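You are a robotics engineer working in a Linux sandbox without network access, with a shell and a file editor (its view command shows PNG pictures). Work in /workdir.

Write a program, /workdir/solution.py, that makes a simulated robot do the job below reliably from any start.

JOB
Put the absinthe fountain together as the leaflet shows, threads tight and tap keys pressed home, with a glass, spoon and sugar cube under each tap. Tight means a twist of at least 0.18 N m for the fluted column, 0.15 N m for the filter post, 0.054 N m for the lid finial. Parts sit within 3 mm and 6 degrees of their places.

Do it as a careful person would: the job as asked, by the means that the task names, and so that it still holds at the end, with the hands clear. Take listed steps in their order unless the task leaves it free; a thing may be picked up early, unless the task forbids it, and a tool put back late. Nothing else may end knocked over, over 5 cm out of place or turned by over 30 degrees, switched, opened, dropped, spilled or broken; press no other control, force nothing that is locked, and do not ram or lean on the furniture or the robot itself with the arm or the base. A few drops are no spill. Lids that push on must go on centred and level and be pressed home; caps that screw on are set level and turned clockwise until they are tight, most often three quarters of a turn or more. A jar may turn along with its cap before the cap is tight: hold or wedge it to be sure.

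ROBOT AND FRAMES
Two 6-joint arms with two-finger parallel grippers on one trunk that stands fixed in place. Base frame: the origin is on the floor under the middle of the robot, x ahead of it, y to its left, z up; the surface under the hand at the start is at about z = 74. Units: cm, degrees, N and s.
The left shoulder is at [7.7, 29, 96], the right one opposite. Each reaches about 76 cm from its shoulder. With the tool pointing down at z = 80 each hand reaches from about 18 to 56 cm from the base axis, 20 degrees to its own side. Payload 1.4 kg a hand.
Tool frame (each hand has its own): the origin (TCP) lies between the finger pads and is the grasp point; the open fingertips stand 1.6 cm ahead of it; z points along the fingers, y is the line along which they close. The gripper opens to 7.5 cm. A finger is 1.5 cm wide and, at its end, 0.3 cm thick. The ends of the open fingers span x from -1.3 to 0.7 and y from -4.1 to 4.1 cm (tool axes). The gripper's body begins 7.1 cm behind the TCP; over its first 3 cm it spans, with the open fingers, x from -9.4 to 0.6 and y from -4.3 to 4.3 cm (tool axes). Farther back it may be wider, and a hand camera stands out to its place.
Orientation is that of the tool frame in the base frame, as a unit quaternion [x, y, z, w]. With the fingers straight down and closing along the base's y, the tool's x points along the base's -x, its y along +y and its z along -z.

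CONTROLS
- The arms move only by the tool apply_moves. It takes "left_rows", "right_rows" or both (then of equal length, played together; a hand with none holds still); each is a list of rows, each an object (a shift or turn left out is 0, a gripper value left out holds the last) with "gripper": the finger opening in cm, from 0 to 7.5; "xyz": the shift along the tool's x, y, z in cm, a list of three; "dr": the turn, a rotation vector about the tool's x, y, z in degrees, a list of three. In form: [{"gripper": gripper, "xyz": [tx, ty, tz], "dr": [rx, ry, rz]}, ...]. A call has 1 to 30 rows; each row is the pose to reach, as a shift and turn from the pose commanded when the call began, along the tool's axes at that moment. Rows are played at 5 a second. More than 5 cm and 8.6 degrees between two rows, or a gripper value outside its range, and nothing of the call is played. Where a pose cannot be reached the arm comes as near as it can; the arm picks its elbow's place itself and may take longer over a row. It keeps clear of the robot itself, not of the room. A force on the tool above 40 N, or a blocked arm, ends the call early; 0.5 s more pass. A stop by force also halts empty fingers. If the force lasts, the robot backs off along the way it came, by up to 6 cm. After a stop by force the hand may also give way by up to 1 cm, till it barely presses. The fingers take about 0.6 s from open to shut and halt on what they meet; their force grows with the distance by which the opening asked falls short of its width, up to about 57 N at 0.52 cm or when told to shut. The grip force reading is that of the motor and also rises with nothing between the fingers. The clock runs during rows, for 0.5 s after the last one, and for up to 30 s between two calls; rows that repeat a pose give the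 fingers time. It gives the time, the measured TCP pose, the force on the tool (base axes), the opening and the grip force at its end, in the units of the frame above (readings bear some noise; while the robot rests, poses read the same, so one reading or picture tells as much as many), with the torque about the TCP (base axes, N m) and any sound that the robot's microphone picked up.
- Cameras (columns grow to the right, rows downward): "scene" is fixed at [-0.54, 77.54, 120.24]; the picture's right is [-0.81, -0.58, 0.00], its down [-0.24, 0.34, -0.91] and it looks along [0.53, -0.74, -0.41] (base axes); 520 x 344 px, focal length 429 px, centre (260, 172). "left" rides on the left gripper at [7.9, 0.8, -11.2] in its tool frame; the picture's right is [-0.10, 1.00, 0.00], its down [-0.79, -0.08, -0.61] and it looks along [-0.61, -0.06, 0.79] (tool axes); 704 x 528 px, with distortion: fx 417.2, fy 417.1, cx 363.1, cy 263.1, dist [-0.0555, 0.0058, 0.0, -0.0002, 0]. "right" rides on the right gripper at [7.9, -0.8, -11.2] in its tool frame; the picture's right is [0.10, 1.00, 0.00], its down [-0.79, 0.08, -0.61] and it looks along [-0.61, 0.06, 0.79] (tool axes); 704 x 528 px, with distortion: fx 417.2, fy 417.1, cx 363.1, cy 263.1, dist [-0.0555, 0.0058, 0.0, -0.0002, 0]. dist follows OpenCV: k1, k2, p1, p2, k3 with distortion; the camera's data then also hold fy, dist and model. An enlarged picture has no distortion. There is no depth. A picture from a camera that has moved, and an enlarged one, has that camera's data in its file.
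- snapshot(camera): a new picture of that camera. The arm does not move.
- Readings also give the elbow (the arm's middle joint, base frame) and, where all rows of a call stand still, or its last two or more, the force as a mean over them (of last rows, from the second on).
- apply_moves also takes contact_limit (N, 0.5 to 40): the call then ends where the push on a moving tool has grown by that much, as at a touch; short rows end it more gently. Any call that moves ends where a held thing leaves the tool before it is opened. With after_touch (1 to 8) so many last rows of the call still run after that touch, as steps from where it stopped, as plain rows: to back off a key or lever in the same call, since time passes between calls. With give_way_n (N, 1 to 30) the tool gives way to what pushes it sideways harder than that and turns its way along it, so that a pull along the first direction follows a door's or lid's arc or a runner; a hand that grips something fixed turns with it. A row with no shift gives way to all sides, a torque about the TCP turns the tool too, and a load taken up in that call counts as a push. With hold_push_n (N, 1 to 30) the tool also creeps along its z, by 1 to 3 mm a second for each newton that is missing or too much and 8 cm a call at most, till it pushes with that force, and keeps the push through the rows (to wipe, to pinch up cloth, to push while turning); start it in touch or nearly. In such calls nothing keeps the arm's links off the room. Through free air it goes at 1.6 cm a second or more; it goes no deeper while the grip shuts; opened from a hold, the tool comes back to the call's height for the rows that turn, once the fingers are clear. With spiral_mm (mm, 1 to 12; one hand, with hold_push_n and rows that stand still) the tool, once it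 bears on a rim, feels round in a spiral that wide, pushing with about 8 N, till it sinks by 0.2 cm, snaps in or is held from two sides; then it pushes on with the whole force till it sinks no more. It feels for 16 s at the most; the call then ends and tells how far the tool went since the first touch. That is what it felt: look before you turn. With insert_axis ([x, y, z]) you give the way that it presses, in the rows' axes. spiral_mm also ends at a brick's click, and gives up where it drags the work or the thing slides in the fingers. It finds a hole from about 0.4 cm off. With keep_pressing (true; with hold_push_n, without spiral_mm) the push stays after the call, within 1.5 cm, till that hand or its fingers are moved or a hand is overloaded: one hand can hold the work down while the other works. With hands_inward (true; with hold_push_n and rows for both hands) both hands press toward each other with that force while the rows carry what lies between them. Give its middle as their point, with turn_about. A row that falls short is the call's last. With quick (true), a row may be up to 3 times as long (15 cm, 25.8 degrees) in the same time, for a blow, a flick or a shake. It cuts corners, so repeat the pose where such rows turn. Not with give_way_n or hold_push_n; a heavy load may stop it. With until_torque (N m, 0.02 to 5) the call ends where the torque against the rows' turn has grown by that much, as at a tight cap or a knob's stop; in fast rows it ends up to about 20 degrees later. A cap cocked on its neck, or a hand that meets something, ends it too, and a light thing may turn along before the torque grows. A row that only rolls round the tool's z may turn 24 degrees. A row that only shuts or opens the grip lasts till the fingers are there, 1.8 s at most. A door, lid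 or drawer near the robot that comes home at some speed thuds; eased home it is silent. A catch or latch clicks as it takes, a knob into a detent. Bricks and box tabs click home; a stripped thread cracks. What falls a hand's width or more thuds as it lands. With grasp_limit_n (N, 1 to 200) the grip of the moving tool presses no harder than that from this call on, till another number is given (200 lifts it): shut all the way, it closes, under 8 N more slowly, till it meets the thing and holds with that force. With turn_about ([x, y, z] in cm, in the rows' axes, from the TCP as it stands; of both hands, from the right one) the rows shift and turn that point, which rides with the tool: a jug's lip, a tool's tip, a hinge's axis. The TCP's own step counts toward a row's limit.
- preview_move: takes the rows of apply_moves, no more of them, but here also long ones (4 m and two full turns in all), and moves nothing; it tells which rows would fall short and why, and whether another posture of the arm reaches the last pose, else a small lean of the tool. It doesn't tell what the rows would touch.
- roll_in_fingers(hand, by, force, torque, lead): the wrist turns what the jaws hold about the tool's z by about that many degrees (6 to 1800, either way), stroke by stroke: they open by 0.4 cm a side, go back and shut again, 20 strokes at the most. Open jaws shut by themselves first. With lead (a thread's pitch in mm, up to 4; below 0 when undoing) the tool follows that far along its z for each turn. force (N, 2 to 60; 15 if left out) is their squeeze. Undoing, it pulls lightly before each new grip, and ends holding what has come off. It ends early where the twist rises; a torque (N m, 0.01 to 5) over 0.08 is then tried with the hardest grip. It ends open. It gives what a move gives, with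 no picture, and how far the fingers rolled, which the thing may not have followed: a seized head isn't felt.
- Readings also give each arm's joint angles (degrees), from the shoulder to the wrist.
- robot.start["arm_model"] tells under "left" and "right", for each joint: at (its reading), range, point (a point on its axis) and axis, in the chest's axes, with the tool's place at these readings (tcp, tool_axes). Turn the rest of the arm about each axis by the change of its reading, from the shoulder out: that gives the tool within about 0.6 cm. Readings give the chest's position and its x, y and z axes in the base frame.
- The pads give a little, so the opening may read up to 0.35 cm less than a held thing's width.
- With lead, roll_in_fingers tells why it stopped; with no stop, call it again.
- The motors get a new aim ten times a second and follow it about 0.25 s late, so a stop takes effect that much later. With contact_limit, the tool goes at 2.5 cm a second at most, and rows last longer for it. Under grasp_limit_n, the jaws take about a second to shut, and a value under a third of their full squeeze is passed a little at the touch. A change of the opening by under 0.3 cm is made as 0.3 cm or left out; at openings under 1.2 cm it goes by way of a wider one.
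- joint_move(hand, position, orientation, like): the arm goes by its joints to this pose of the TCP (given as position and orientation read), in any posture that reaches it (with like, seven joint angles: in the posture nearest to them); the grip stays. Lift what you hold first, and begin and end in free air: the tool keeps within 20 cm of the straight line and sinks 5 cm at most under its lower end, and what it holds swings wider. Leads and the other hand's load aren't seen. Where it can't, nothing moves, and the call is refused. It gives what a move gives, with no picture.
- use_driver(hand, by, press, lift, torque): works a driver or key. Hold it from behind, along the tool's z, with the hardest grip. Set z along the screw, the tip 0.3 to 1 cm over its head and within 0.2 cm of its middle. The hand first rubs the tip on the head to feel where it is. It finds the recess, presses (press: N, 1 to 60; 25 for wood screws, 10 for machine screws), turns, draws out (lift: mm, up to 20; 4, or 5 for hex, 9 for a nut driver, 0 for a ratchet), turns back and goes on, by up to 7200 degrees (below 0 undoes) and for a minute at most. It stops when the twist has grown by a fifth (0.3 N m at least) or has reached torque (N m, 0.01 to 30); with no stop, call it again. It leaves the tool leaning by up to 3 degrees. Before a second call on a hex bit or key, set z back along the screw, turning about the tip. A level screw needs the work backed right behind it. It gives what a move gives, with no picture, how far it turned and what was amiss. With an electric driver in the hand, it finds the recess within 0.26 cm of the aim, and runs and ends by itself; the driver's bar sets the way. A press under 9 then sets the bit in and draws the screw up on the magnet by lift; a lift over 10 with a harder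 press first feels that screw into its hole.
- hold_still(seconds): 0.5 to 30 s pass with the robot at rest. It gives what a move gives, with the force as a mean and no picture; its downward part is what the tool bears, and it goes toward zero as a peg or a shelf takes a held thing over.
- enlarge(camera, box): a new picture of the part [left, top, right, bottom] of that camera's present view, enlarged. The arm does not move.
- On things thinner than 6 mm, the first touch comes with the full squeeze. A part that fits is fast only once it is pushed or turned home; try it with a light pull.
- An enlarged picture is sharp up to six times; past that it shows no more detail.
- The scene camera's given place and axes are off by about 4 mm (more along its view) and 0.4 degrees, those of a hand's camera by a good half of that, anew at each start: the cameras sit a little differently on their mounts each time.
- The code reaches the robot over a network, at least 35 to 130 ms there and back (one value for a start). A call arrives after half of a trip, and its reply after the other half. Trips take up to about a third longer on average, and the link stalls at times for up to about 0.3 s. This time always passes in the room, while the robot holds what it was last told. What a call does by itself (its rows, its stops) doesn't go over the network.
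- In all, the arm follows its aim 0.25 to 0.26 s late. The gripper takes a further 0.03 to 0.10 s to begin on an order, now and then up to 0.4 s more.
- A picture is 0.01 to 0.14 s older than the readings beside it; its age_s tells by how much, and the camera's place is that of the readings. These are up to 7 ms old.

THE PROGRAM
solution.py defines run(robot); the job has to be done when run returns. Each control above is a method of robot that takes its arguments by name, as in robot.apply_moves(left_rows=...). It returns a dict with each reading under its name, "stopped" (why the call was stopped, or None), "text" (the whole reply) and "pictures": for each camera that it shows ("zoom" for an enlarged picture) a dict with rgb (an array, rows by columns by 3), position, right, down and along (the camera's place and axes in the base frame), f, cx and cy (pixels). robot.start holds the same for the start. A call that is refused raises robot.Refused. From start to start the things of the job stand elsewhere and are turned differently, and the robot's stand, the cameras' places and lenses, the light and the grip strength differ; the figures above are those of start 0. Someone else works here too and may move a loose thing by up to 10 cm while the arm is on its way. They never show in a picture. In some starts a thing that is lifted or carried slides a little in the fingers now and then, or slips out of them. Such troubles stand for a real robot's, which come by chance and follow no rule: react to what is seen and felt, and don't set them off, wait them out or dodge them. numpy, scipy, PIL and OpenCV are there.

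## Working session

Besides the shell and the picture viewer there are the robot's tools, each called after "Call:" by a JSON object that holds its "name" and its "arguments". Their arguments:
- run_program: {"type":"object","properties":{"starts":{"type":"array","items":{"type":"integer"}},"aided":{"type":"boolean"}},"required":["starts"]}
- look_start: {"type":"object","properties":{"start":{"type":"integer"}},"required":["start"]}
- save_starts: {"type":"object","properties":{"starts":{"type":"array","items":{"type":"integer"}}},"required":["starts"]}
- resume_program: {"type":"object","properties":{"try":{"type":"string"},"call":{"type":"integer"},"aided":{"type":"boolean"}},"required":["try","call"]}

Start 0 reads:
time_s: 0.0
left_position: [30.43, 13.88, 95.77]
left_orientation: [-0.001, 1.0, -0.004, 0.002]
left_ft_force: [0.5, 0.5, -0.2]
left_torque: [-0.02, -0.02, 0.01]
left_grip_width: 7.49
left_grasp_force: 0.1
left_joint angles: [29.1, 12.5, 0.0, 95.6, 71.4, 89.6, 29.1]
left_elbow: [12.8, 26.2, 121.78]
right_position: [31.41, -11.26, 98.4]
right_orientation: [0.0, 1.0, 0.003, 0.001]
right_ft_force: [-0.3, -0.6, -0.3]
right_torque: [-0.02, -0.02, 0.0]
right_grip_width: 7.49
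right_grasp_force: 0.0
right_joint angles: [32.0, 17.5, 0.0, 83.5, 78.8, 89.7, 32.0]
right_elbow: [14.39, -24.72, 121.2]
chest position: [0.01, 0.02, 96.01]
chest axes: [[1.0, 0.0, 0.0], [0.0, 1.0, 0.0], [0.0, 0.0, 1.0]]
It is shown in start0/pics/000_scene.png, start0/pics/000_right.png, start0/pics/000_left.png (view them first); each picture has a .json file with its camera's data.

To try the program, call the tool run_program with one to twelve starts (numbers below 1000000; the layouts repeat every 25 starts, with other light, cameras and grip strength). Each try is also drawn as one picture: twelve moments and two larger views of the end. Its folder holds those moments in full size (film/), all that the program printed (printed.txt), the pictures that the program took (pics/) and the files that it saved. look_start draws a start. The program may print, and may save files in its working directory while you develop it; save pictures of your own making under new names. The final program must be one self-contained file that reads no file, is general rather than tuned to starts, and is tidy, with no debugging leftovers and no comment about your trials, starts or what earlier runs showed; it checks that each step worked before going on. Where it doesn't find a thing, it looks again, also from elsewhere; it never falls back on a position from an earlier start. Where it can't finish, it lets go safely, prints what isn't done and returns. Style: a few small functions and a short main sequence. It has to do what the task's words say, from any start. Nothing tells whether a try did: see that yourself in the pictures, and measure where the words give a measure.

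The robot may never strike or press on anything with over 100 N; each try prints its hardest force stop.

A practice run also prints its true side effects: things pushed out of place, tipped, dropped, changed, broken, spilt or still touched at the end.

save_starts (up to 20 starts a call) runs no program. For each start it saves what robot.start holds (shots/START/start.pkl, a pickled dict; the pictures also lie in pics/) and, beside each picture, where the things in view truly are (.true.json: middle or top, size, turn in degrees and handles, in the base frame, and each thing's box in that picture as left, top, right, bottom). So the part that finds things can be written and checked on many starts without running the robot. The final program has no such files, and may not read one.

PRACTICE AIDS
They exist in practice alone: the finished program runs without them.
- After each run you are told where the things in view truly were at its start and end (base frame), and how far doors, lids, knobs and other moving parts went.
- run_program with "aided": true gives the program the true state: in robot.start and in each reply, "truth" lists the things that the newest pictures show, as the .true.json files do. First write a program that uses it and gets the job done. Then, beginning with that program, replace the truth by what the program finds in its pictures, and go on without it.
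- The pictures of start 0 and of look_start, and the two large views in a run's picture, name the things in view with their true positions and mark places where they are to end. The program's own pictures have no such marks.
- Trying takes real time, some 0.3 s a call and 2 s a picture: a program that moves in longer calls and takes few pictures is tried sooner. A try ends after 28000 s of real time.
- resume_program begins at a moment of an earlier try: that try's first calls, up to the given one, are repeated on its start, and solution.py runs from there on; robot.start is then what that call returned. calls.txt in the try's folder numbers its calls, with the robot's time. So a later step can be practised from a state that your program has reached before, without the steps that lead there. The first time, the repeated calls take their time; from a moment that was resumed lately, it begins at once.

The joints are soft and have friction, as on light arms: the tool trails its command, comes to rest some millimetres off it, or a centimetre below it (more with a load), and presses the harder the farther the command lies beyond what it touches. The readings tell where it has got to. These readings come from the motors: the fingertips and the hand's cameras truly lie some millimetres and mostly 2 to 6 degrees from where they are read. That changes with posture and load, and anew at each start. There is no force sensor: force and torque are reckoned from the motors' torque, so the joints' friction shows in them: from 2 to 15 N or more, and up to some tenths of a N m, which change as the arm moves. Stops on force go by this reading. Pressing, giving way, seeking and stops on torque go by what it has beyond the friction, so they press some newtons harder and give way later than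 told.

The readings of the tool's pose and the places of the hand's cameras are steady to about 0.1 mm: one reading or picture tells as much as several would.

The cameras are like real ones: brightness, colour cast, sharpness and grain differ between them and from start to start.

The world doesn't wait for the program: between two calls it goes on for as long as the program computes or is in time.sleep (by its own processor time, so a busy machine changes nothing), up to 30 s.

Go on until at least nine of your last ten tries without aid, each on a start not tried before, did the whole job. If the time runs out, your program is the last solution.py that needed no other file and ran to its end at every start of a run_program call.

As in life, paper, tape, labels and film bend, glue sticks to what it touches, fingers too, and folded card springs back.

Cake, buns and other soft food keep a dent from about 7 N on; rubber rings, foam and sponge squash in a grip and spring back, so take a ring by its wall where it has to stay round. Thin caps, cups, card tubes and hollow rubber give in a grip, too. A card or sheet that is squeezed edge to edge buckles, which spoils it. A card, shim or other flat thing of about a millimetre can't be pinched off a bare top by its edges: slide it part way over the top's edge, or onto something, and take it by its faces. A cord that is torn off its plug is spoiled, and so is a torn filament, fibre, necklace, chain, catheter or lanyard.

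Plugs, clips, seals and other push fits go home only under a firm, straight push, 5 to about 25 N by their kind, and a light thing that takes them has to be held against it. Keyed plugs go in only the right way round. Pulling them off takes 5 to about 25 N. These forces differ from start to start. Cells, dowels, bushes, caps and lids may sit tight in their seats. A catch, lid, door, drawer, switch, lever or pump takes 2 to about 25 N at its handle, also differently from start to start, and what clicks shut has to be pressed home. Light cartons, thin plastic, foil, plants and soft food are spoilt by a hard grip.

```bash
cd /workdir; ls -laR . | head -50; cat start0/pics/*.json; nproc; free -g; python3 -c "import sys; print(sys.version)"; pip list 2>/dev/null
```

```text
.:
total 16
drwxr-xr-x  4 agent agent 4096 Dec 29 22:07 .
drwxr-xr-x 22 root  root  4096 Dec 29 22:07 ..
drwxr-xr-x  2 agent agent 4096 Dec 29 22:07 pics
drwxr-xr-x  3 agent agent 4096 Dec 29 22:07 start0

./pics:
total 8
drwxr-xr-x 2 agent agent 4096 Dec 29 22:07 .
drwxr-xr-x 4 agent agent 4096 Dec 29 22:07 ..

./start0:
total 12
drwxr-xr-x 3 agent agent 4096 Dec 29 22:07 .
drwxr-xr-x 4 agent agent 4096 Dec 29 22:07 ..
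drwxr-xr-x 2 agent agent 4096 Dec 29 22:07 pics

./start0/pics:
total 1216
drwxr-xr-x 2 agent agent   4096 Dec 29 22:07 .
drwxr-xr-x 3 agent agent   4096 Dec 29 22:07 ..
-rw-r--r-- 1 agent agent    273 Jan  1  1970 000_left.json
-rw-r--r-- 1 agent agent 540007 Jan  1  1970 000_left.png
-rw-r--r-- 1 agent agent    273 Jan  1  1970 000_right.json
-rw-r--r-- 1 agent agent 427360 Jan  1  1970 000_right.png
-rw-r--r-- 1 agent agent    196 Jan  1  1970 000_scene.json
-rw-r--r-- 1 agent agent 251013 Jan  1  1970 000_scene.png
{"position": [22.43, 14.87, 106.98], "right": [0.0965, 0.9953, -0.0089], "down": [0.7859, -0.0707, 0.6143], "along": [0.6108, -0.0662, -0.789], "f": 417.2, "cx": 363.1, "cy": 263.1, "fy": 417.1, "dist": [-0.0555, 0.0058, 0.0, -0.0002, 0], "model": "radial", "age_s": 0.048}{"position": [23.44, -12.13, 109.53], "right": [-0.0978, 0.9952, 0.0062], "down": [0.7868, 0.0735, 0.6127], "along": [0.6094, 0.0649, -0.7902], "f": 417.2, "cx": 363.1, "cy": 263.1, "fy": 417.1, "dist": [-0.0555, 0.0058, 0.0, -0.0002, 0], "model": "radial", "age_s": 0.032}{"position": [-0.54, 77.54, 120.24], "right": [-0.8136, -0.5814, 0.0], "down": [-0.2412, 0.3375, -0.9099], "along": [0.529, -0.7403, -0.4148], "f": 428.9, "cx": 260.0, "cy": 172.0, "age_s": 0.114}2
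               total        used        free      shared  buff/cache   available
Mem:               3           0           3           0           0           3
Swap:              0           0           0
3.13.15 (main, Aug  5 2026, 12:25:43) [GCC 15.3.0]
```

View /workdir/start0/pics/000_scene.png

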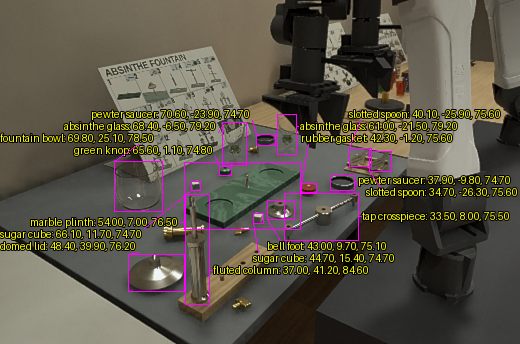

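View /workdir/start0/pics/000_right.png

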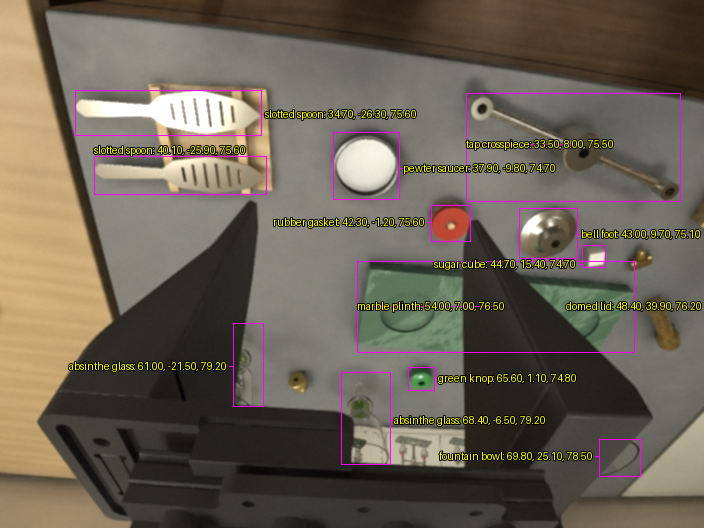

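View /workdir/start0/pics/000_left.png

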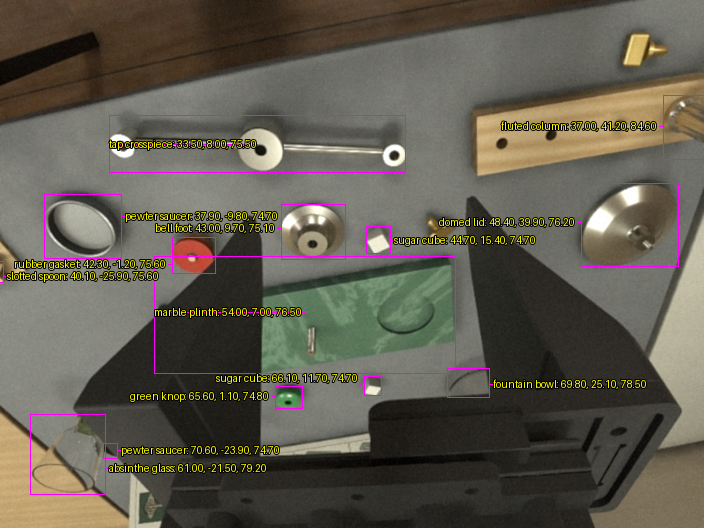

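Call:
{"name": "save_starts", "arguments": {"starts": [0,1,2,3,4,5,6,7,8,9,10,11,12,13,14,15,16,17,18,19]}}

```text
shots/0: start.pkl, pics/000_scene.true.json, pics/000_right.true.json, pics/000_left.true.json
shots/1: start.pkl, pics/000_scene.true.json, pics/000_right.true.json, pics/000_left.true.json
shots/2: start.pkl, pics/000_scene.true.json, pics/000_right.true.json, pics/000_left.true.json
shots/3: start.pkl, pics/000_scene.true.json, pics/000_right.true.json, pics/000_left.true.json
shots/4: start.pkl, pics/000_scene.true.json, pics/000_right.true.json, pics/000_left.true.json
shots/5: start.pkl, pics/000_scene.true.json, pics/000_right.true.json, pics/000_left.true.json
shots/6: start.pkl, pics/000_scene.true.json, pics/000_right.true.json, pics/000_left.true.json
shots/7: start.pkl, pics/000_scene.true.json, pics/000_right.true.json, pics/000_left.true.json
shots/8: start.pkl, pics/000_scene.true.json, pics/000_right.true.json, pics/000_left.true.json
shots/9: start.pkl, pics/000_scene.true.json, pics/000_right.true.json, pics/000_left.true.json
shots/10: start.pkl, pics/000_scene.true.json, pics/000_right.true.json, pics/000_left.true.json
shots/11: start.pkl, pics/000_scene.true.json, pics/000_right.true.json, pics/000_left.true.json
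shots/12: start.pkl, pics/000_scene.true.json, pics/000_right.true.json, pics/000_left.true.json
shots/13: start.pkl, pics/000_scene.true.json, pics/000_right.true.json, pics/000_left.true.json
shots/14: start.pkl, pics/000_scene.true.json, pics/000_right.true.json, pics/000_left.true.json
shots/15: start.pkl, pics/000_scene.true.json, pics/000_right.true.json, pics/000_left.true.json
shots/16: start.pkl, pics/000_scene.true.json, pics/000_right.true.json, pics/000_left.true.json
shots/17: start.pkl, pics/000_scene.true.json, pics/000_right.true.json, pics/000_left.true.json
shots/18: start.pkl, pics/000_scene.true.json, pics/000_right.true.json, pics/000_left.true.json
shots/19: start.pkl, pics/000_scene.true.json, pics/000_right.true.json, pics/000_left.true.json
```

```bash
cd /workdir; cat > solution.py <<'E'
def run(robot):
    r = robot.enlarge(camera="scene", box=[90, 40, 250, 170])
    print(r["text"])
    r = robot.enlarge(camera="scene", box=[100, 60, 180, 130])
    r = robot.enlarge(camera="scene", box=[160, 50, 240, 120])
    r = robot.enlarge(camera="scene", box=[120, 110, 200, 180])
    r = robot.enlarge(camera="scene", box=[170, 100, 250, 170])
    r = robot.enlarge(camera="scene", box=[100, 140, 260, 320])
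    r = robot.enlarge(camera="scene", box=[220, 100, 400, 260])
    print({k:{a:(b if a!='rgb' else b.shape) for a,b in v.items()} for k,v in r['pictures'].items()})
E
```

```text
(no output)
```

Call:
{"name": "run_program", "arguments": {"starts": [0]}}

```text
start 0: the program ran to its end; ended at 0 s after 7 calls; force stops 0; side effects: none; picture: runs/002_start0/film.png
truly, at the start (base frame, cm): marble plinth middle [54.0, 7.0, 76.5], turned -90.0 degrees; bell foot middle [43.0, 9.7, 75.1], turned 174.0 degrees; green knop middle [65.6, 1.1, 74.8], turned 30.0 degrees; tap crosspiece middle [33.5, 8.0, 75.5], turned 76.0 degrees; rubber gasket middle [42.3, -1.2, 75.6], turned -101.0 degrees; fountain bowl middle [69.8, 25.1, 78.5], turned 88.0 degrees; domed lid middle [48.4, 39.9, 76.2], turned 90.0 degrees; pewter saucer middle [37.9, -9.8, 74.7], turned 92.0 degrees; absinthe glass middle [61.0, -21.5, 79.2], turned 178.0 degrees; slotted spoon middle [34.7, -26.3, 75.6], turned -86.0 degrees; sugar cube middle [44.7, 15.4, 74.7], turned 108.0 degrees; pewter saucer middle [70.6, -23.9, 74.7], turned -114.0 degrees; absinthe glass middle [68.4, -6.5, 79.2], turned 103.0 degrees; slotted spoon middle [40.1, -25.9, 75.6], turned -86.0 degrees; sugar cube middle [66.1, 11.7, 74.7], turned -121.0 degrees; fluted column middle [37.0, 41.2, 84.6], turned -90.0 degrees
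truly, at the end (base frame, cm): marble plinth middle [54.0, 7.0, 76.5], turned -90.0 degrees; bell foot middle [43.0, 9.7, 75.1], turned 174.0 degrees; green knop middle [65.6, 1.1, 74.8], turned 30.0 degrees; tap crosspiece middle [33.5, 8.0, 75.5], turned 76.0 degrees; rubber gasket middle [42.3, -1.2, 75.6], turned -101.0 degrees; fountain bowl middle [69.8, 25.1, 78.5], turned 88.0 degrees; domed lid middle [48.4, 39.9, 76.2], turned 90.0 degrees; pewter saucer middle [37.9, -9.8, 74.7], turned 92.0 degrees; absinthe glass middle [61.0, -21.5, 79.2], turned 178.0 degrees; slotted spoon middle [34.7, -26.3, 75.6], turned -86.0 degrees; sugar cube middle [44.7, 15.4, 74.7], turned 108.0 degrees; pewter saucer middle [70.6, -23.9, 74.7], turned -114.0 degrees; absinthe glass middle [68.4, -6.5, 79.2], turned 103.0 degrees; slotted spoon middle [40.1, -25.9, 75.6], turned -86.0 degrees; sugar cube middle [66.1, 11.7, 74.7], turned -121.0 degrees; fluted column middle [37.0, 41.2, 84.6], turned -90.0 degrees
2.65 times; it has an f, cx and cy of its own
{'zoom': {'position': array([ -0.54,  77.54, 120.24]), 'right': array([-0.8136, -0.5814,  0.    ]), 'down': array([-0.2412,  0.3375, -0.9099]), 'along': array([ 0.529 , -0.7403, -0.4148]), 'f': 922.1, 'cx': 152.5, 'cy': 154.8, 'age_s': 0.103, 'rgb': (344, 520, 3)}}
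```

```bash
cd /workdir; ls -R runs/002_start0; cat runs/002_start0/calls.txt
```

```text
runs/002_start0:
calls.txt
film
film.png
pics
printed.txt
solution.py

runs/002_start0/film:
00_0s.png
01_0s.png
02_0s.png
03_0s.png
04_0s.png
05_0s.png
06_0s.png
07_0s.png
08_0s.png
09_0s.png
10_0s.png
11_0s.png

runs/002_start0/pics:
000_left.json
000_left.png
000_right.json
000_right.png
000_scene.json
000_scene.png
001_zoom.json
001_zoom.png
002_zoom.json
002_zoom.png
003_zoom.json
003_zoom.png
004_zoom.json
004_zoom.png
005_zoom.json
005_zoom.png
006_zoom.json
006_zoom.png
007_zoom.json
007_zoom.png
1 0.1 s enlarge
2 0.1 s enlarge
3 0.2 s enlarge
4 0.2 s enlarge
5 0.3 s enlarge
6 0.3 s enlarge
7 0.4 s enlarge
```

View /workdir/runs/002_start0/film.png

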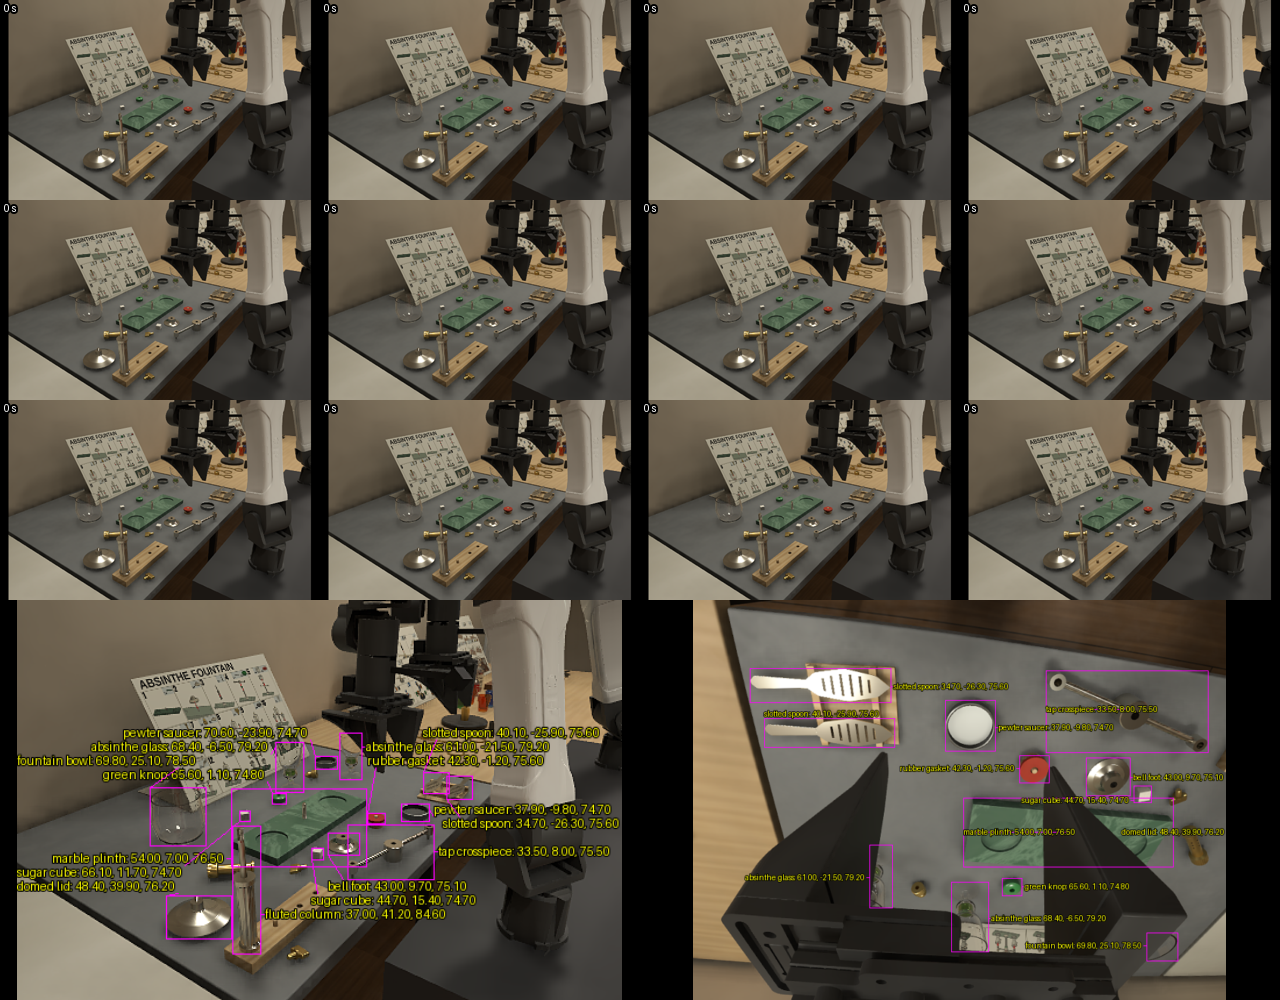

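```bash
cd /workdir; mkdir -p tmp tools; cat > tools/mont.py <<'E'
import sys, cv2, numpy as np
# usage: mont.py out cols scale files...
out, cols, sc = sys.argv[1], int(sys.argv[2]), float(sys.argv[3])
ims=[]
for f in sys.argv[4:]:
    im=cv2.imread(f)
    im=cv2.resize(im,None,fx=sc,fy=sc,interpolation=cv2.INTER_CUBIC if sc>1 else cv2.INTER_AREA)
    cv2.putText(im,f.split('/')[-1][:-4],(3,12),0,0.4,(0,255,255),1)
    ims.append(im)
h=max(i.shape[0] for i in ims); w=max(i.shape[1] for i in ims)
rows=(len(ims)+cols-1)//cols
M=np.zeros((rows*h,cols*w,3),np.uint8)
for k,i in enumerate(ims):
    M[k//cols*h:k//cols*h+i.shape[0],k%cols*w:k%cols*w+i.shape[1]]=i
cv2.imwrite(out,M)
E
python3 tools/mont.py tmp/a.png 2 1.5 runs/002_start0/pics/00[2-7]_zoom.png
```

```text
(no output)
```

View /workdir/tmp/a.png

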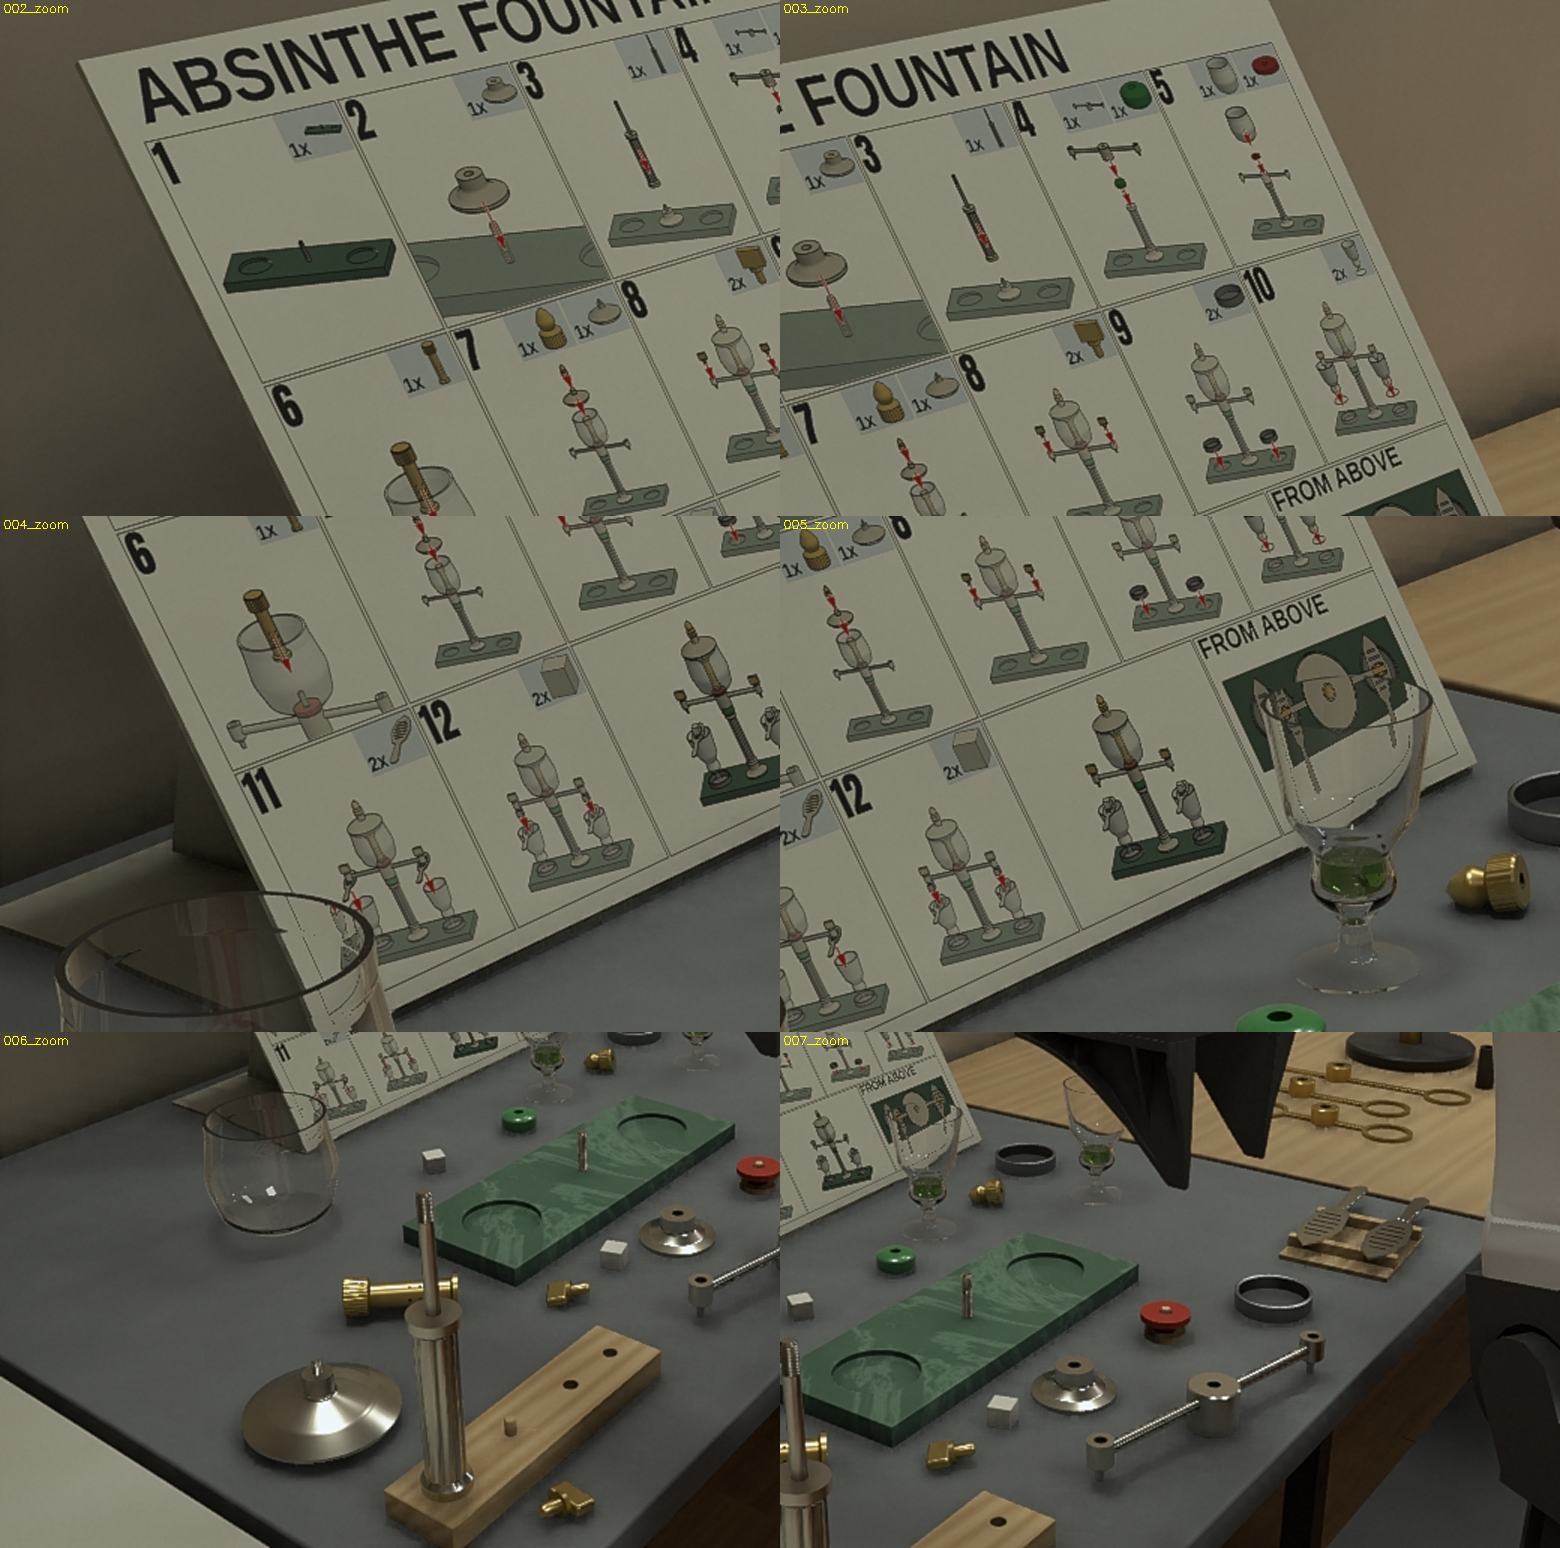

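```bash
cd /workdir; python3 - <<'E'
import pickle,cv2,numpy as np
ims=[]
for s in range(20):
    d=pickle.load(open(f'shots/{s}/start.pkl','rb'))
    im=d['pictures']['scene']['rgb'][:,:,::-1].copy()
    cv2.putText(im,str(s),(3,20),0,0.7,(0,255,255),2)
    ims.append(im)
    p=d['pictures']['scene']
    print(s,im.shape,p['position'],p['along'],p['f'],d['left_position'],d['right_position'],d['chest position'],d['pictures']['left']['f'],d['pictures']['left']['cx'],d['pictures']['left']['cy'],d['pictures']['left']['dist'], d['pictures']['left']['rgb'].shape)
for k in range(2):
    sub=ims[k*12:k*12+12]
    while len(sub)%3: sub.append(np.zeros_like(ims[0]))
    cv2.imwrite(f'tmp/sc{k}.png',np.vstack([np.hstack(sub[i:i+3]) for i in range(0,len(sub),3)]))
E
```

```text
0 (344, 520, 3) [ -0.54  77.54 120.24] [ 0.529  -0.7403 -0.4148] 428.9 [30.43, 13.88, 95.77] [31.41, -11.26, 98.4] [0.01, 0.02, 96.01] 417.2 363.1 263.1 [-0.0555  0.0058  0.     -0.0002  0.    ] (528, 704, 3)
1 (344, 520, 3) [  17.7  -126.36  140.97] [ 0.2435  0.845  -0.4761] 472.6 [30.75, 38.08, 95.77] [30.71, -24.82, 101.67] [-0.0, -0.0, 96.01] 417.2 363.1 263.1 [-0.0555  0.0058  0.     -0.0002  0.    ] (528, 704, 3)
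2 (344, 520, 3) [ 26.82 -85.04 109.51] [ 0.228   0.9296 -0.2895] 450.2 [31.96, 10.23, 95.82] [39.89, -29.78, 95.62] [-0.01, 0.0, 95.99] 417.2 363.1 263.1 [-0.0555  0.0058  0.     -0.0002  0.    ] (528, 704, 3)
3 (344, 520, 3) [  3.31 -77.57 123.73] [ 0.4854  0.7271 -0.4855] 409.2 [32.28, 8.92, 95.8] [31.16, -24.1, 102.03] [0.02, 0.0, 96.0] 417.2 363.1 263.1 [-0.0555  0.0058  0.     -0.0002  0.    ] (528, 704, 3)
4 (344, 520, 3) [ 30.69 -91.4  112.68] [ 0.1289  0.932  -0.3387] 426.2 [30.63, 37.88, 95.51] [39.73, -30.04, 95.54] [0.0, -0.0, 96.01] 417.2 363.1 263.1 [-0.0555  0.0058  0.     -0.0002  0.    ] (528, 704, 3)
5 (344, 520, 3) [  6.83 -77.47 118.12] [ 0.4503  0.7884 -0.4192] 444.9 [32.26, 8.1, 95.86] [29.49, -15.78, 97.8] [-0.0, 0.03, 96.0] 417.2 363.1 263.1 [-0.0555  0.0058  0.     -0.0002  0.    ] (528, 704, 3)
6 (344, 520, 3) [  4.08 -88.14 113.01] [ 0.3772  0.8595 -0.3448] 422.9 [27.26, 3.34, 95.83] [39.34, -30.27, 95.71] [0.0, -0.01, 95.98] 417.2 363.1 263.1 [-0.0555  0.0058  0.     -0.0002  0.    ] (528, 704, 3)
7 (344, 520, 3) [ 12.8   89.58 112.46] [ 0.3597 -0.8816 -0.3057] 472.6 [31.22, 12.12, 99.24] [26.04, -8.11, 100.67] [0.02, 0.01, 96.01] 417.2 363.1 263.1 [-0.0555  0.0058  0.     -0.0002  0.    ] (528, 704, 3)
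8 (344, 520, 3) [ -5.82  70.01 130.1 ] [ 0.5587 -0.6843 -0.4686] 460.7 [27.8, 44.66, 95.89] [24.35, -48.11, 99.97] [0.02, 0.0, 96.01] 417.2 363.1 263.1 [-0.0555  0.0058  0.     -0.0002  0.    ] (528, 704, 3)
9 (344, 520, 3) [ 33.04 -83.89 113.8 ] [ 0.2219  0.913  -0.3424] 437.8 [31.28, 11.53, 95.8] [30.35, -13.86, 95.78] [0.0, 0.02, 96.0] 417.2 363.1 263.1 [-0.0555  0.0058  0.     -0.0002  0.    ] (528, 704, 3)
10 (344, 520, 3) [ 20.17 -89.45 113.08] [ 0.2914  0.8971 -0.3322] 472.6 [26.53, 6.57, 98.33] [35.67, -17.12, 95.76] [-0.0, 0.0, 95.98] 417.2 363.1 263.1 [-0.0555  0.0058  0.     -0.0002  0.    ] (528, 704, 3)
11 (344, 520, 3) [ 19.64 -86.94 117.6 ] [ 0.3553  0.8334 -0.4234] 472.6 [28.59, 42.58, 95.78] [36.91, -24.04, 95.85] [-0.0, 0.01, 95.99] 417.2 363.1 263.1 [-0.0555  0.0058  0.     -0.0002  0.    ] (528, 704, 3)
12 (344, 520, 3) [ 20.17  93.77 110.97] [ 0.246  -0.9279 -0.2801] 472.6 [26.35, 45.82, 98.5] [34.44, -19.33, 95.77] [0.01, 0.01, 96.01] 417.2 363.1 263.1 [-0.0555  0.0058  0.     -0.0002  0.    ] (528, 704, 3)
13 (344, 520, 3) [  8.07  62.94 106.91] [ 0.501  -0.8284 -0.2504] 468.9 [27.6, 1.5, 95.94] [30.29, -25.5, 95.91] [0.01, -0.0, 95.99] 417.2 363.1 263.1 [-0.0555  0.0058  0.     -0.0002  0.    ] (528, 704, 3)
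14 (344, 520, 3) [ 16.25 -81.17 119.97] [ 0.3009  0.8627 -0.4065] 432.7 [34.83, 18.87, 95.78] [34.98, -18.41, 95.76] [0.0, -0.0, 96.0] 417.2 363.1 263.1 [-0.0555  0.0058  0.     -0.0002  0.    ] (528, 704, 3)
15 (344, 520, 3) [ 10.57 -88.86 112.41] [ 0.4283  0.8395 -0.3343] 427.6 [29.74, 39.94, 95.57] [35.21, -28.17, 95.77] [-0.03, 0.02, 96.02] 417.2 363.1 263.1 [-0.0555  0.0058  0.     -0.0002  0.    ] (528, 704, 3)
16 (344, 520, 3) [  2.46  83.69 117.93] [ 0.4029 -0.8508 -0.3374] 447.4 [35.56, 17.46, 95.78] [40.26, -30.16, 95.48] [-0.03, -0.0, 96.0] 417.2 363.1 263.1 [-0.0555  0.0058  0.     -0.0002  0.    ] (528, 704, 3)
17 (344, 520, 3) [  8.13 -80.55 118.15] [ 0.4151  0.8099 -0.4145] 472.0 [26.65, 5.81, 95.84] [28.55, -16.76, 101.42] [-0.01, -0.0, 95.99] 417.2 363.1 263.1 [-0.0555  0.0058  0.     -0.0002  0.    ] (528, 704, 3)
18 (344, 520, 3) [ 25.87 -83.37 114.13] [ 0.2334  0.901  -0.3657] 408.7 [27.86, 43.35, 95.54] [30.32, -13.99, 95.76] [0.0, 0.01, 96.0] 417.2 363.1 263.1 [-0.0555  0.0058  0.     -0.0002  0.    ] (528, 704, 3)
19 (344, 520, 3) [  2.31 -88.11 118.04] [ 0.4949  0.7786 -0.3859] 438.2 [27.21, -1.57, 95.93] [39.84, -30.01, 95.72] [0.02, 0.01, 95.99] 417.2 363.1 263.1 [-0.0555  0.0058  0.     -0.0002  0.    ] (528, 704, 3)
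```

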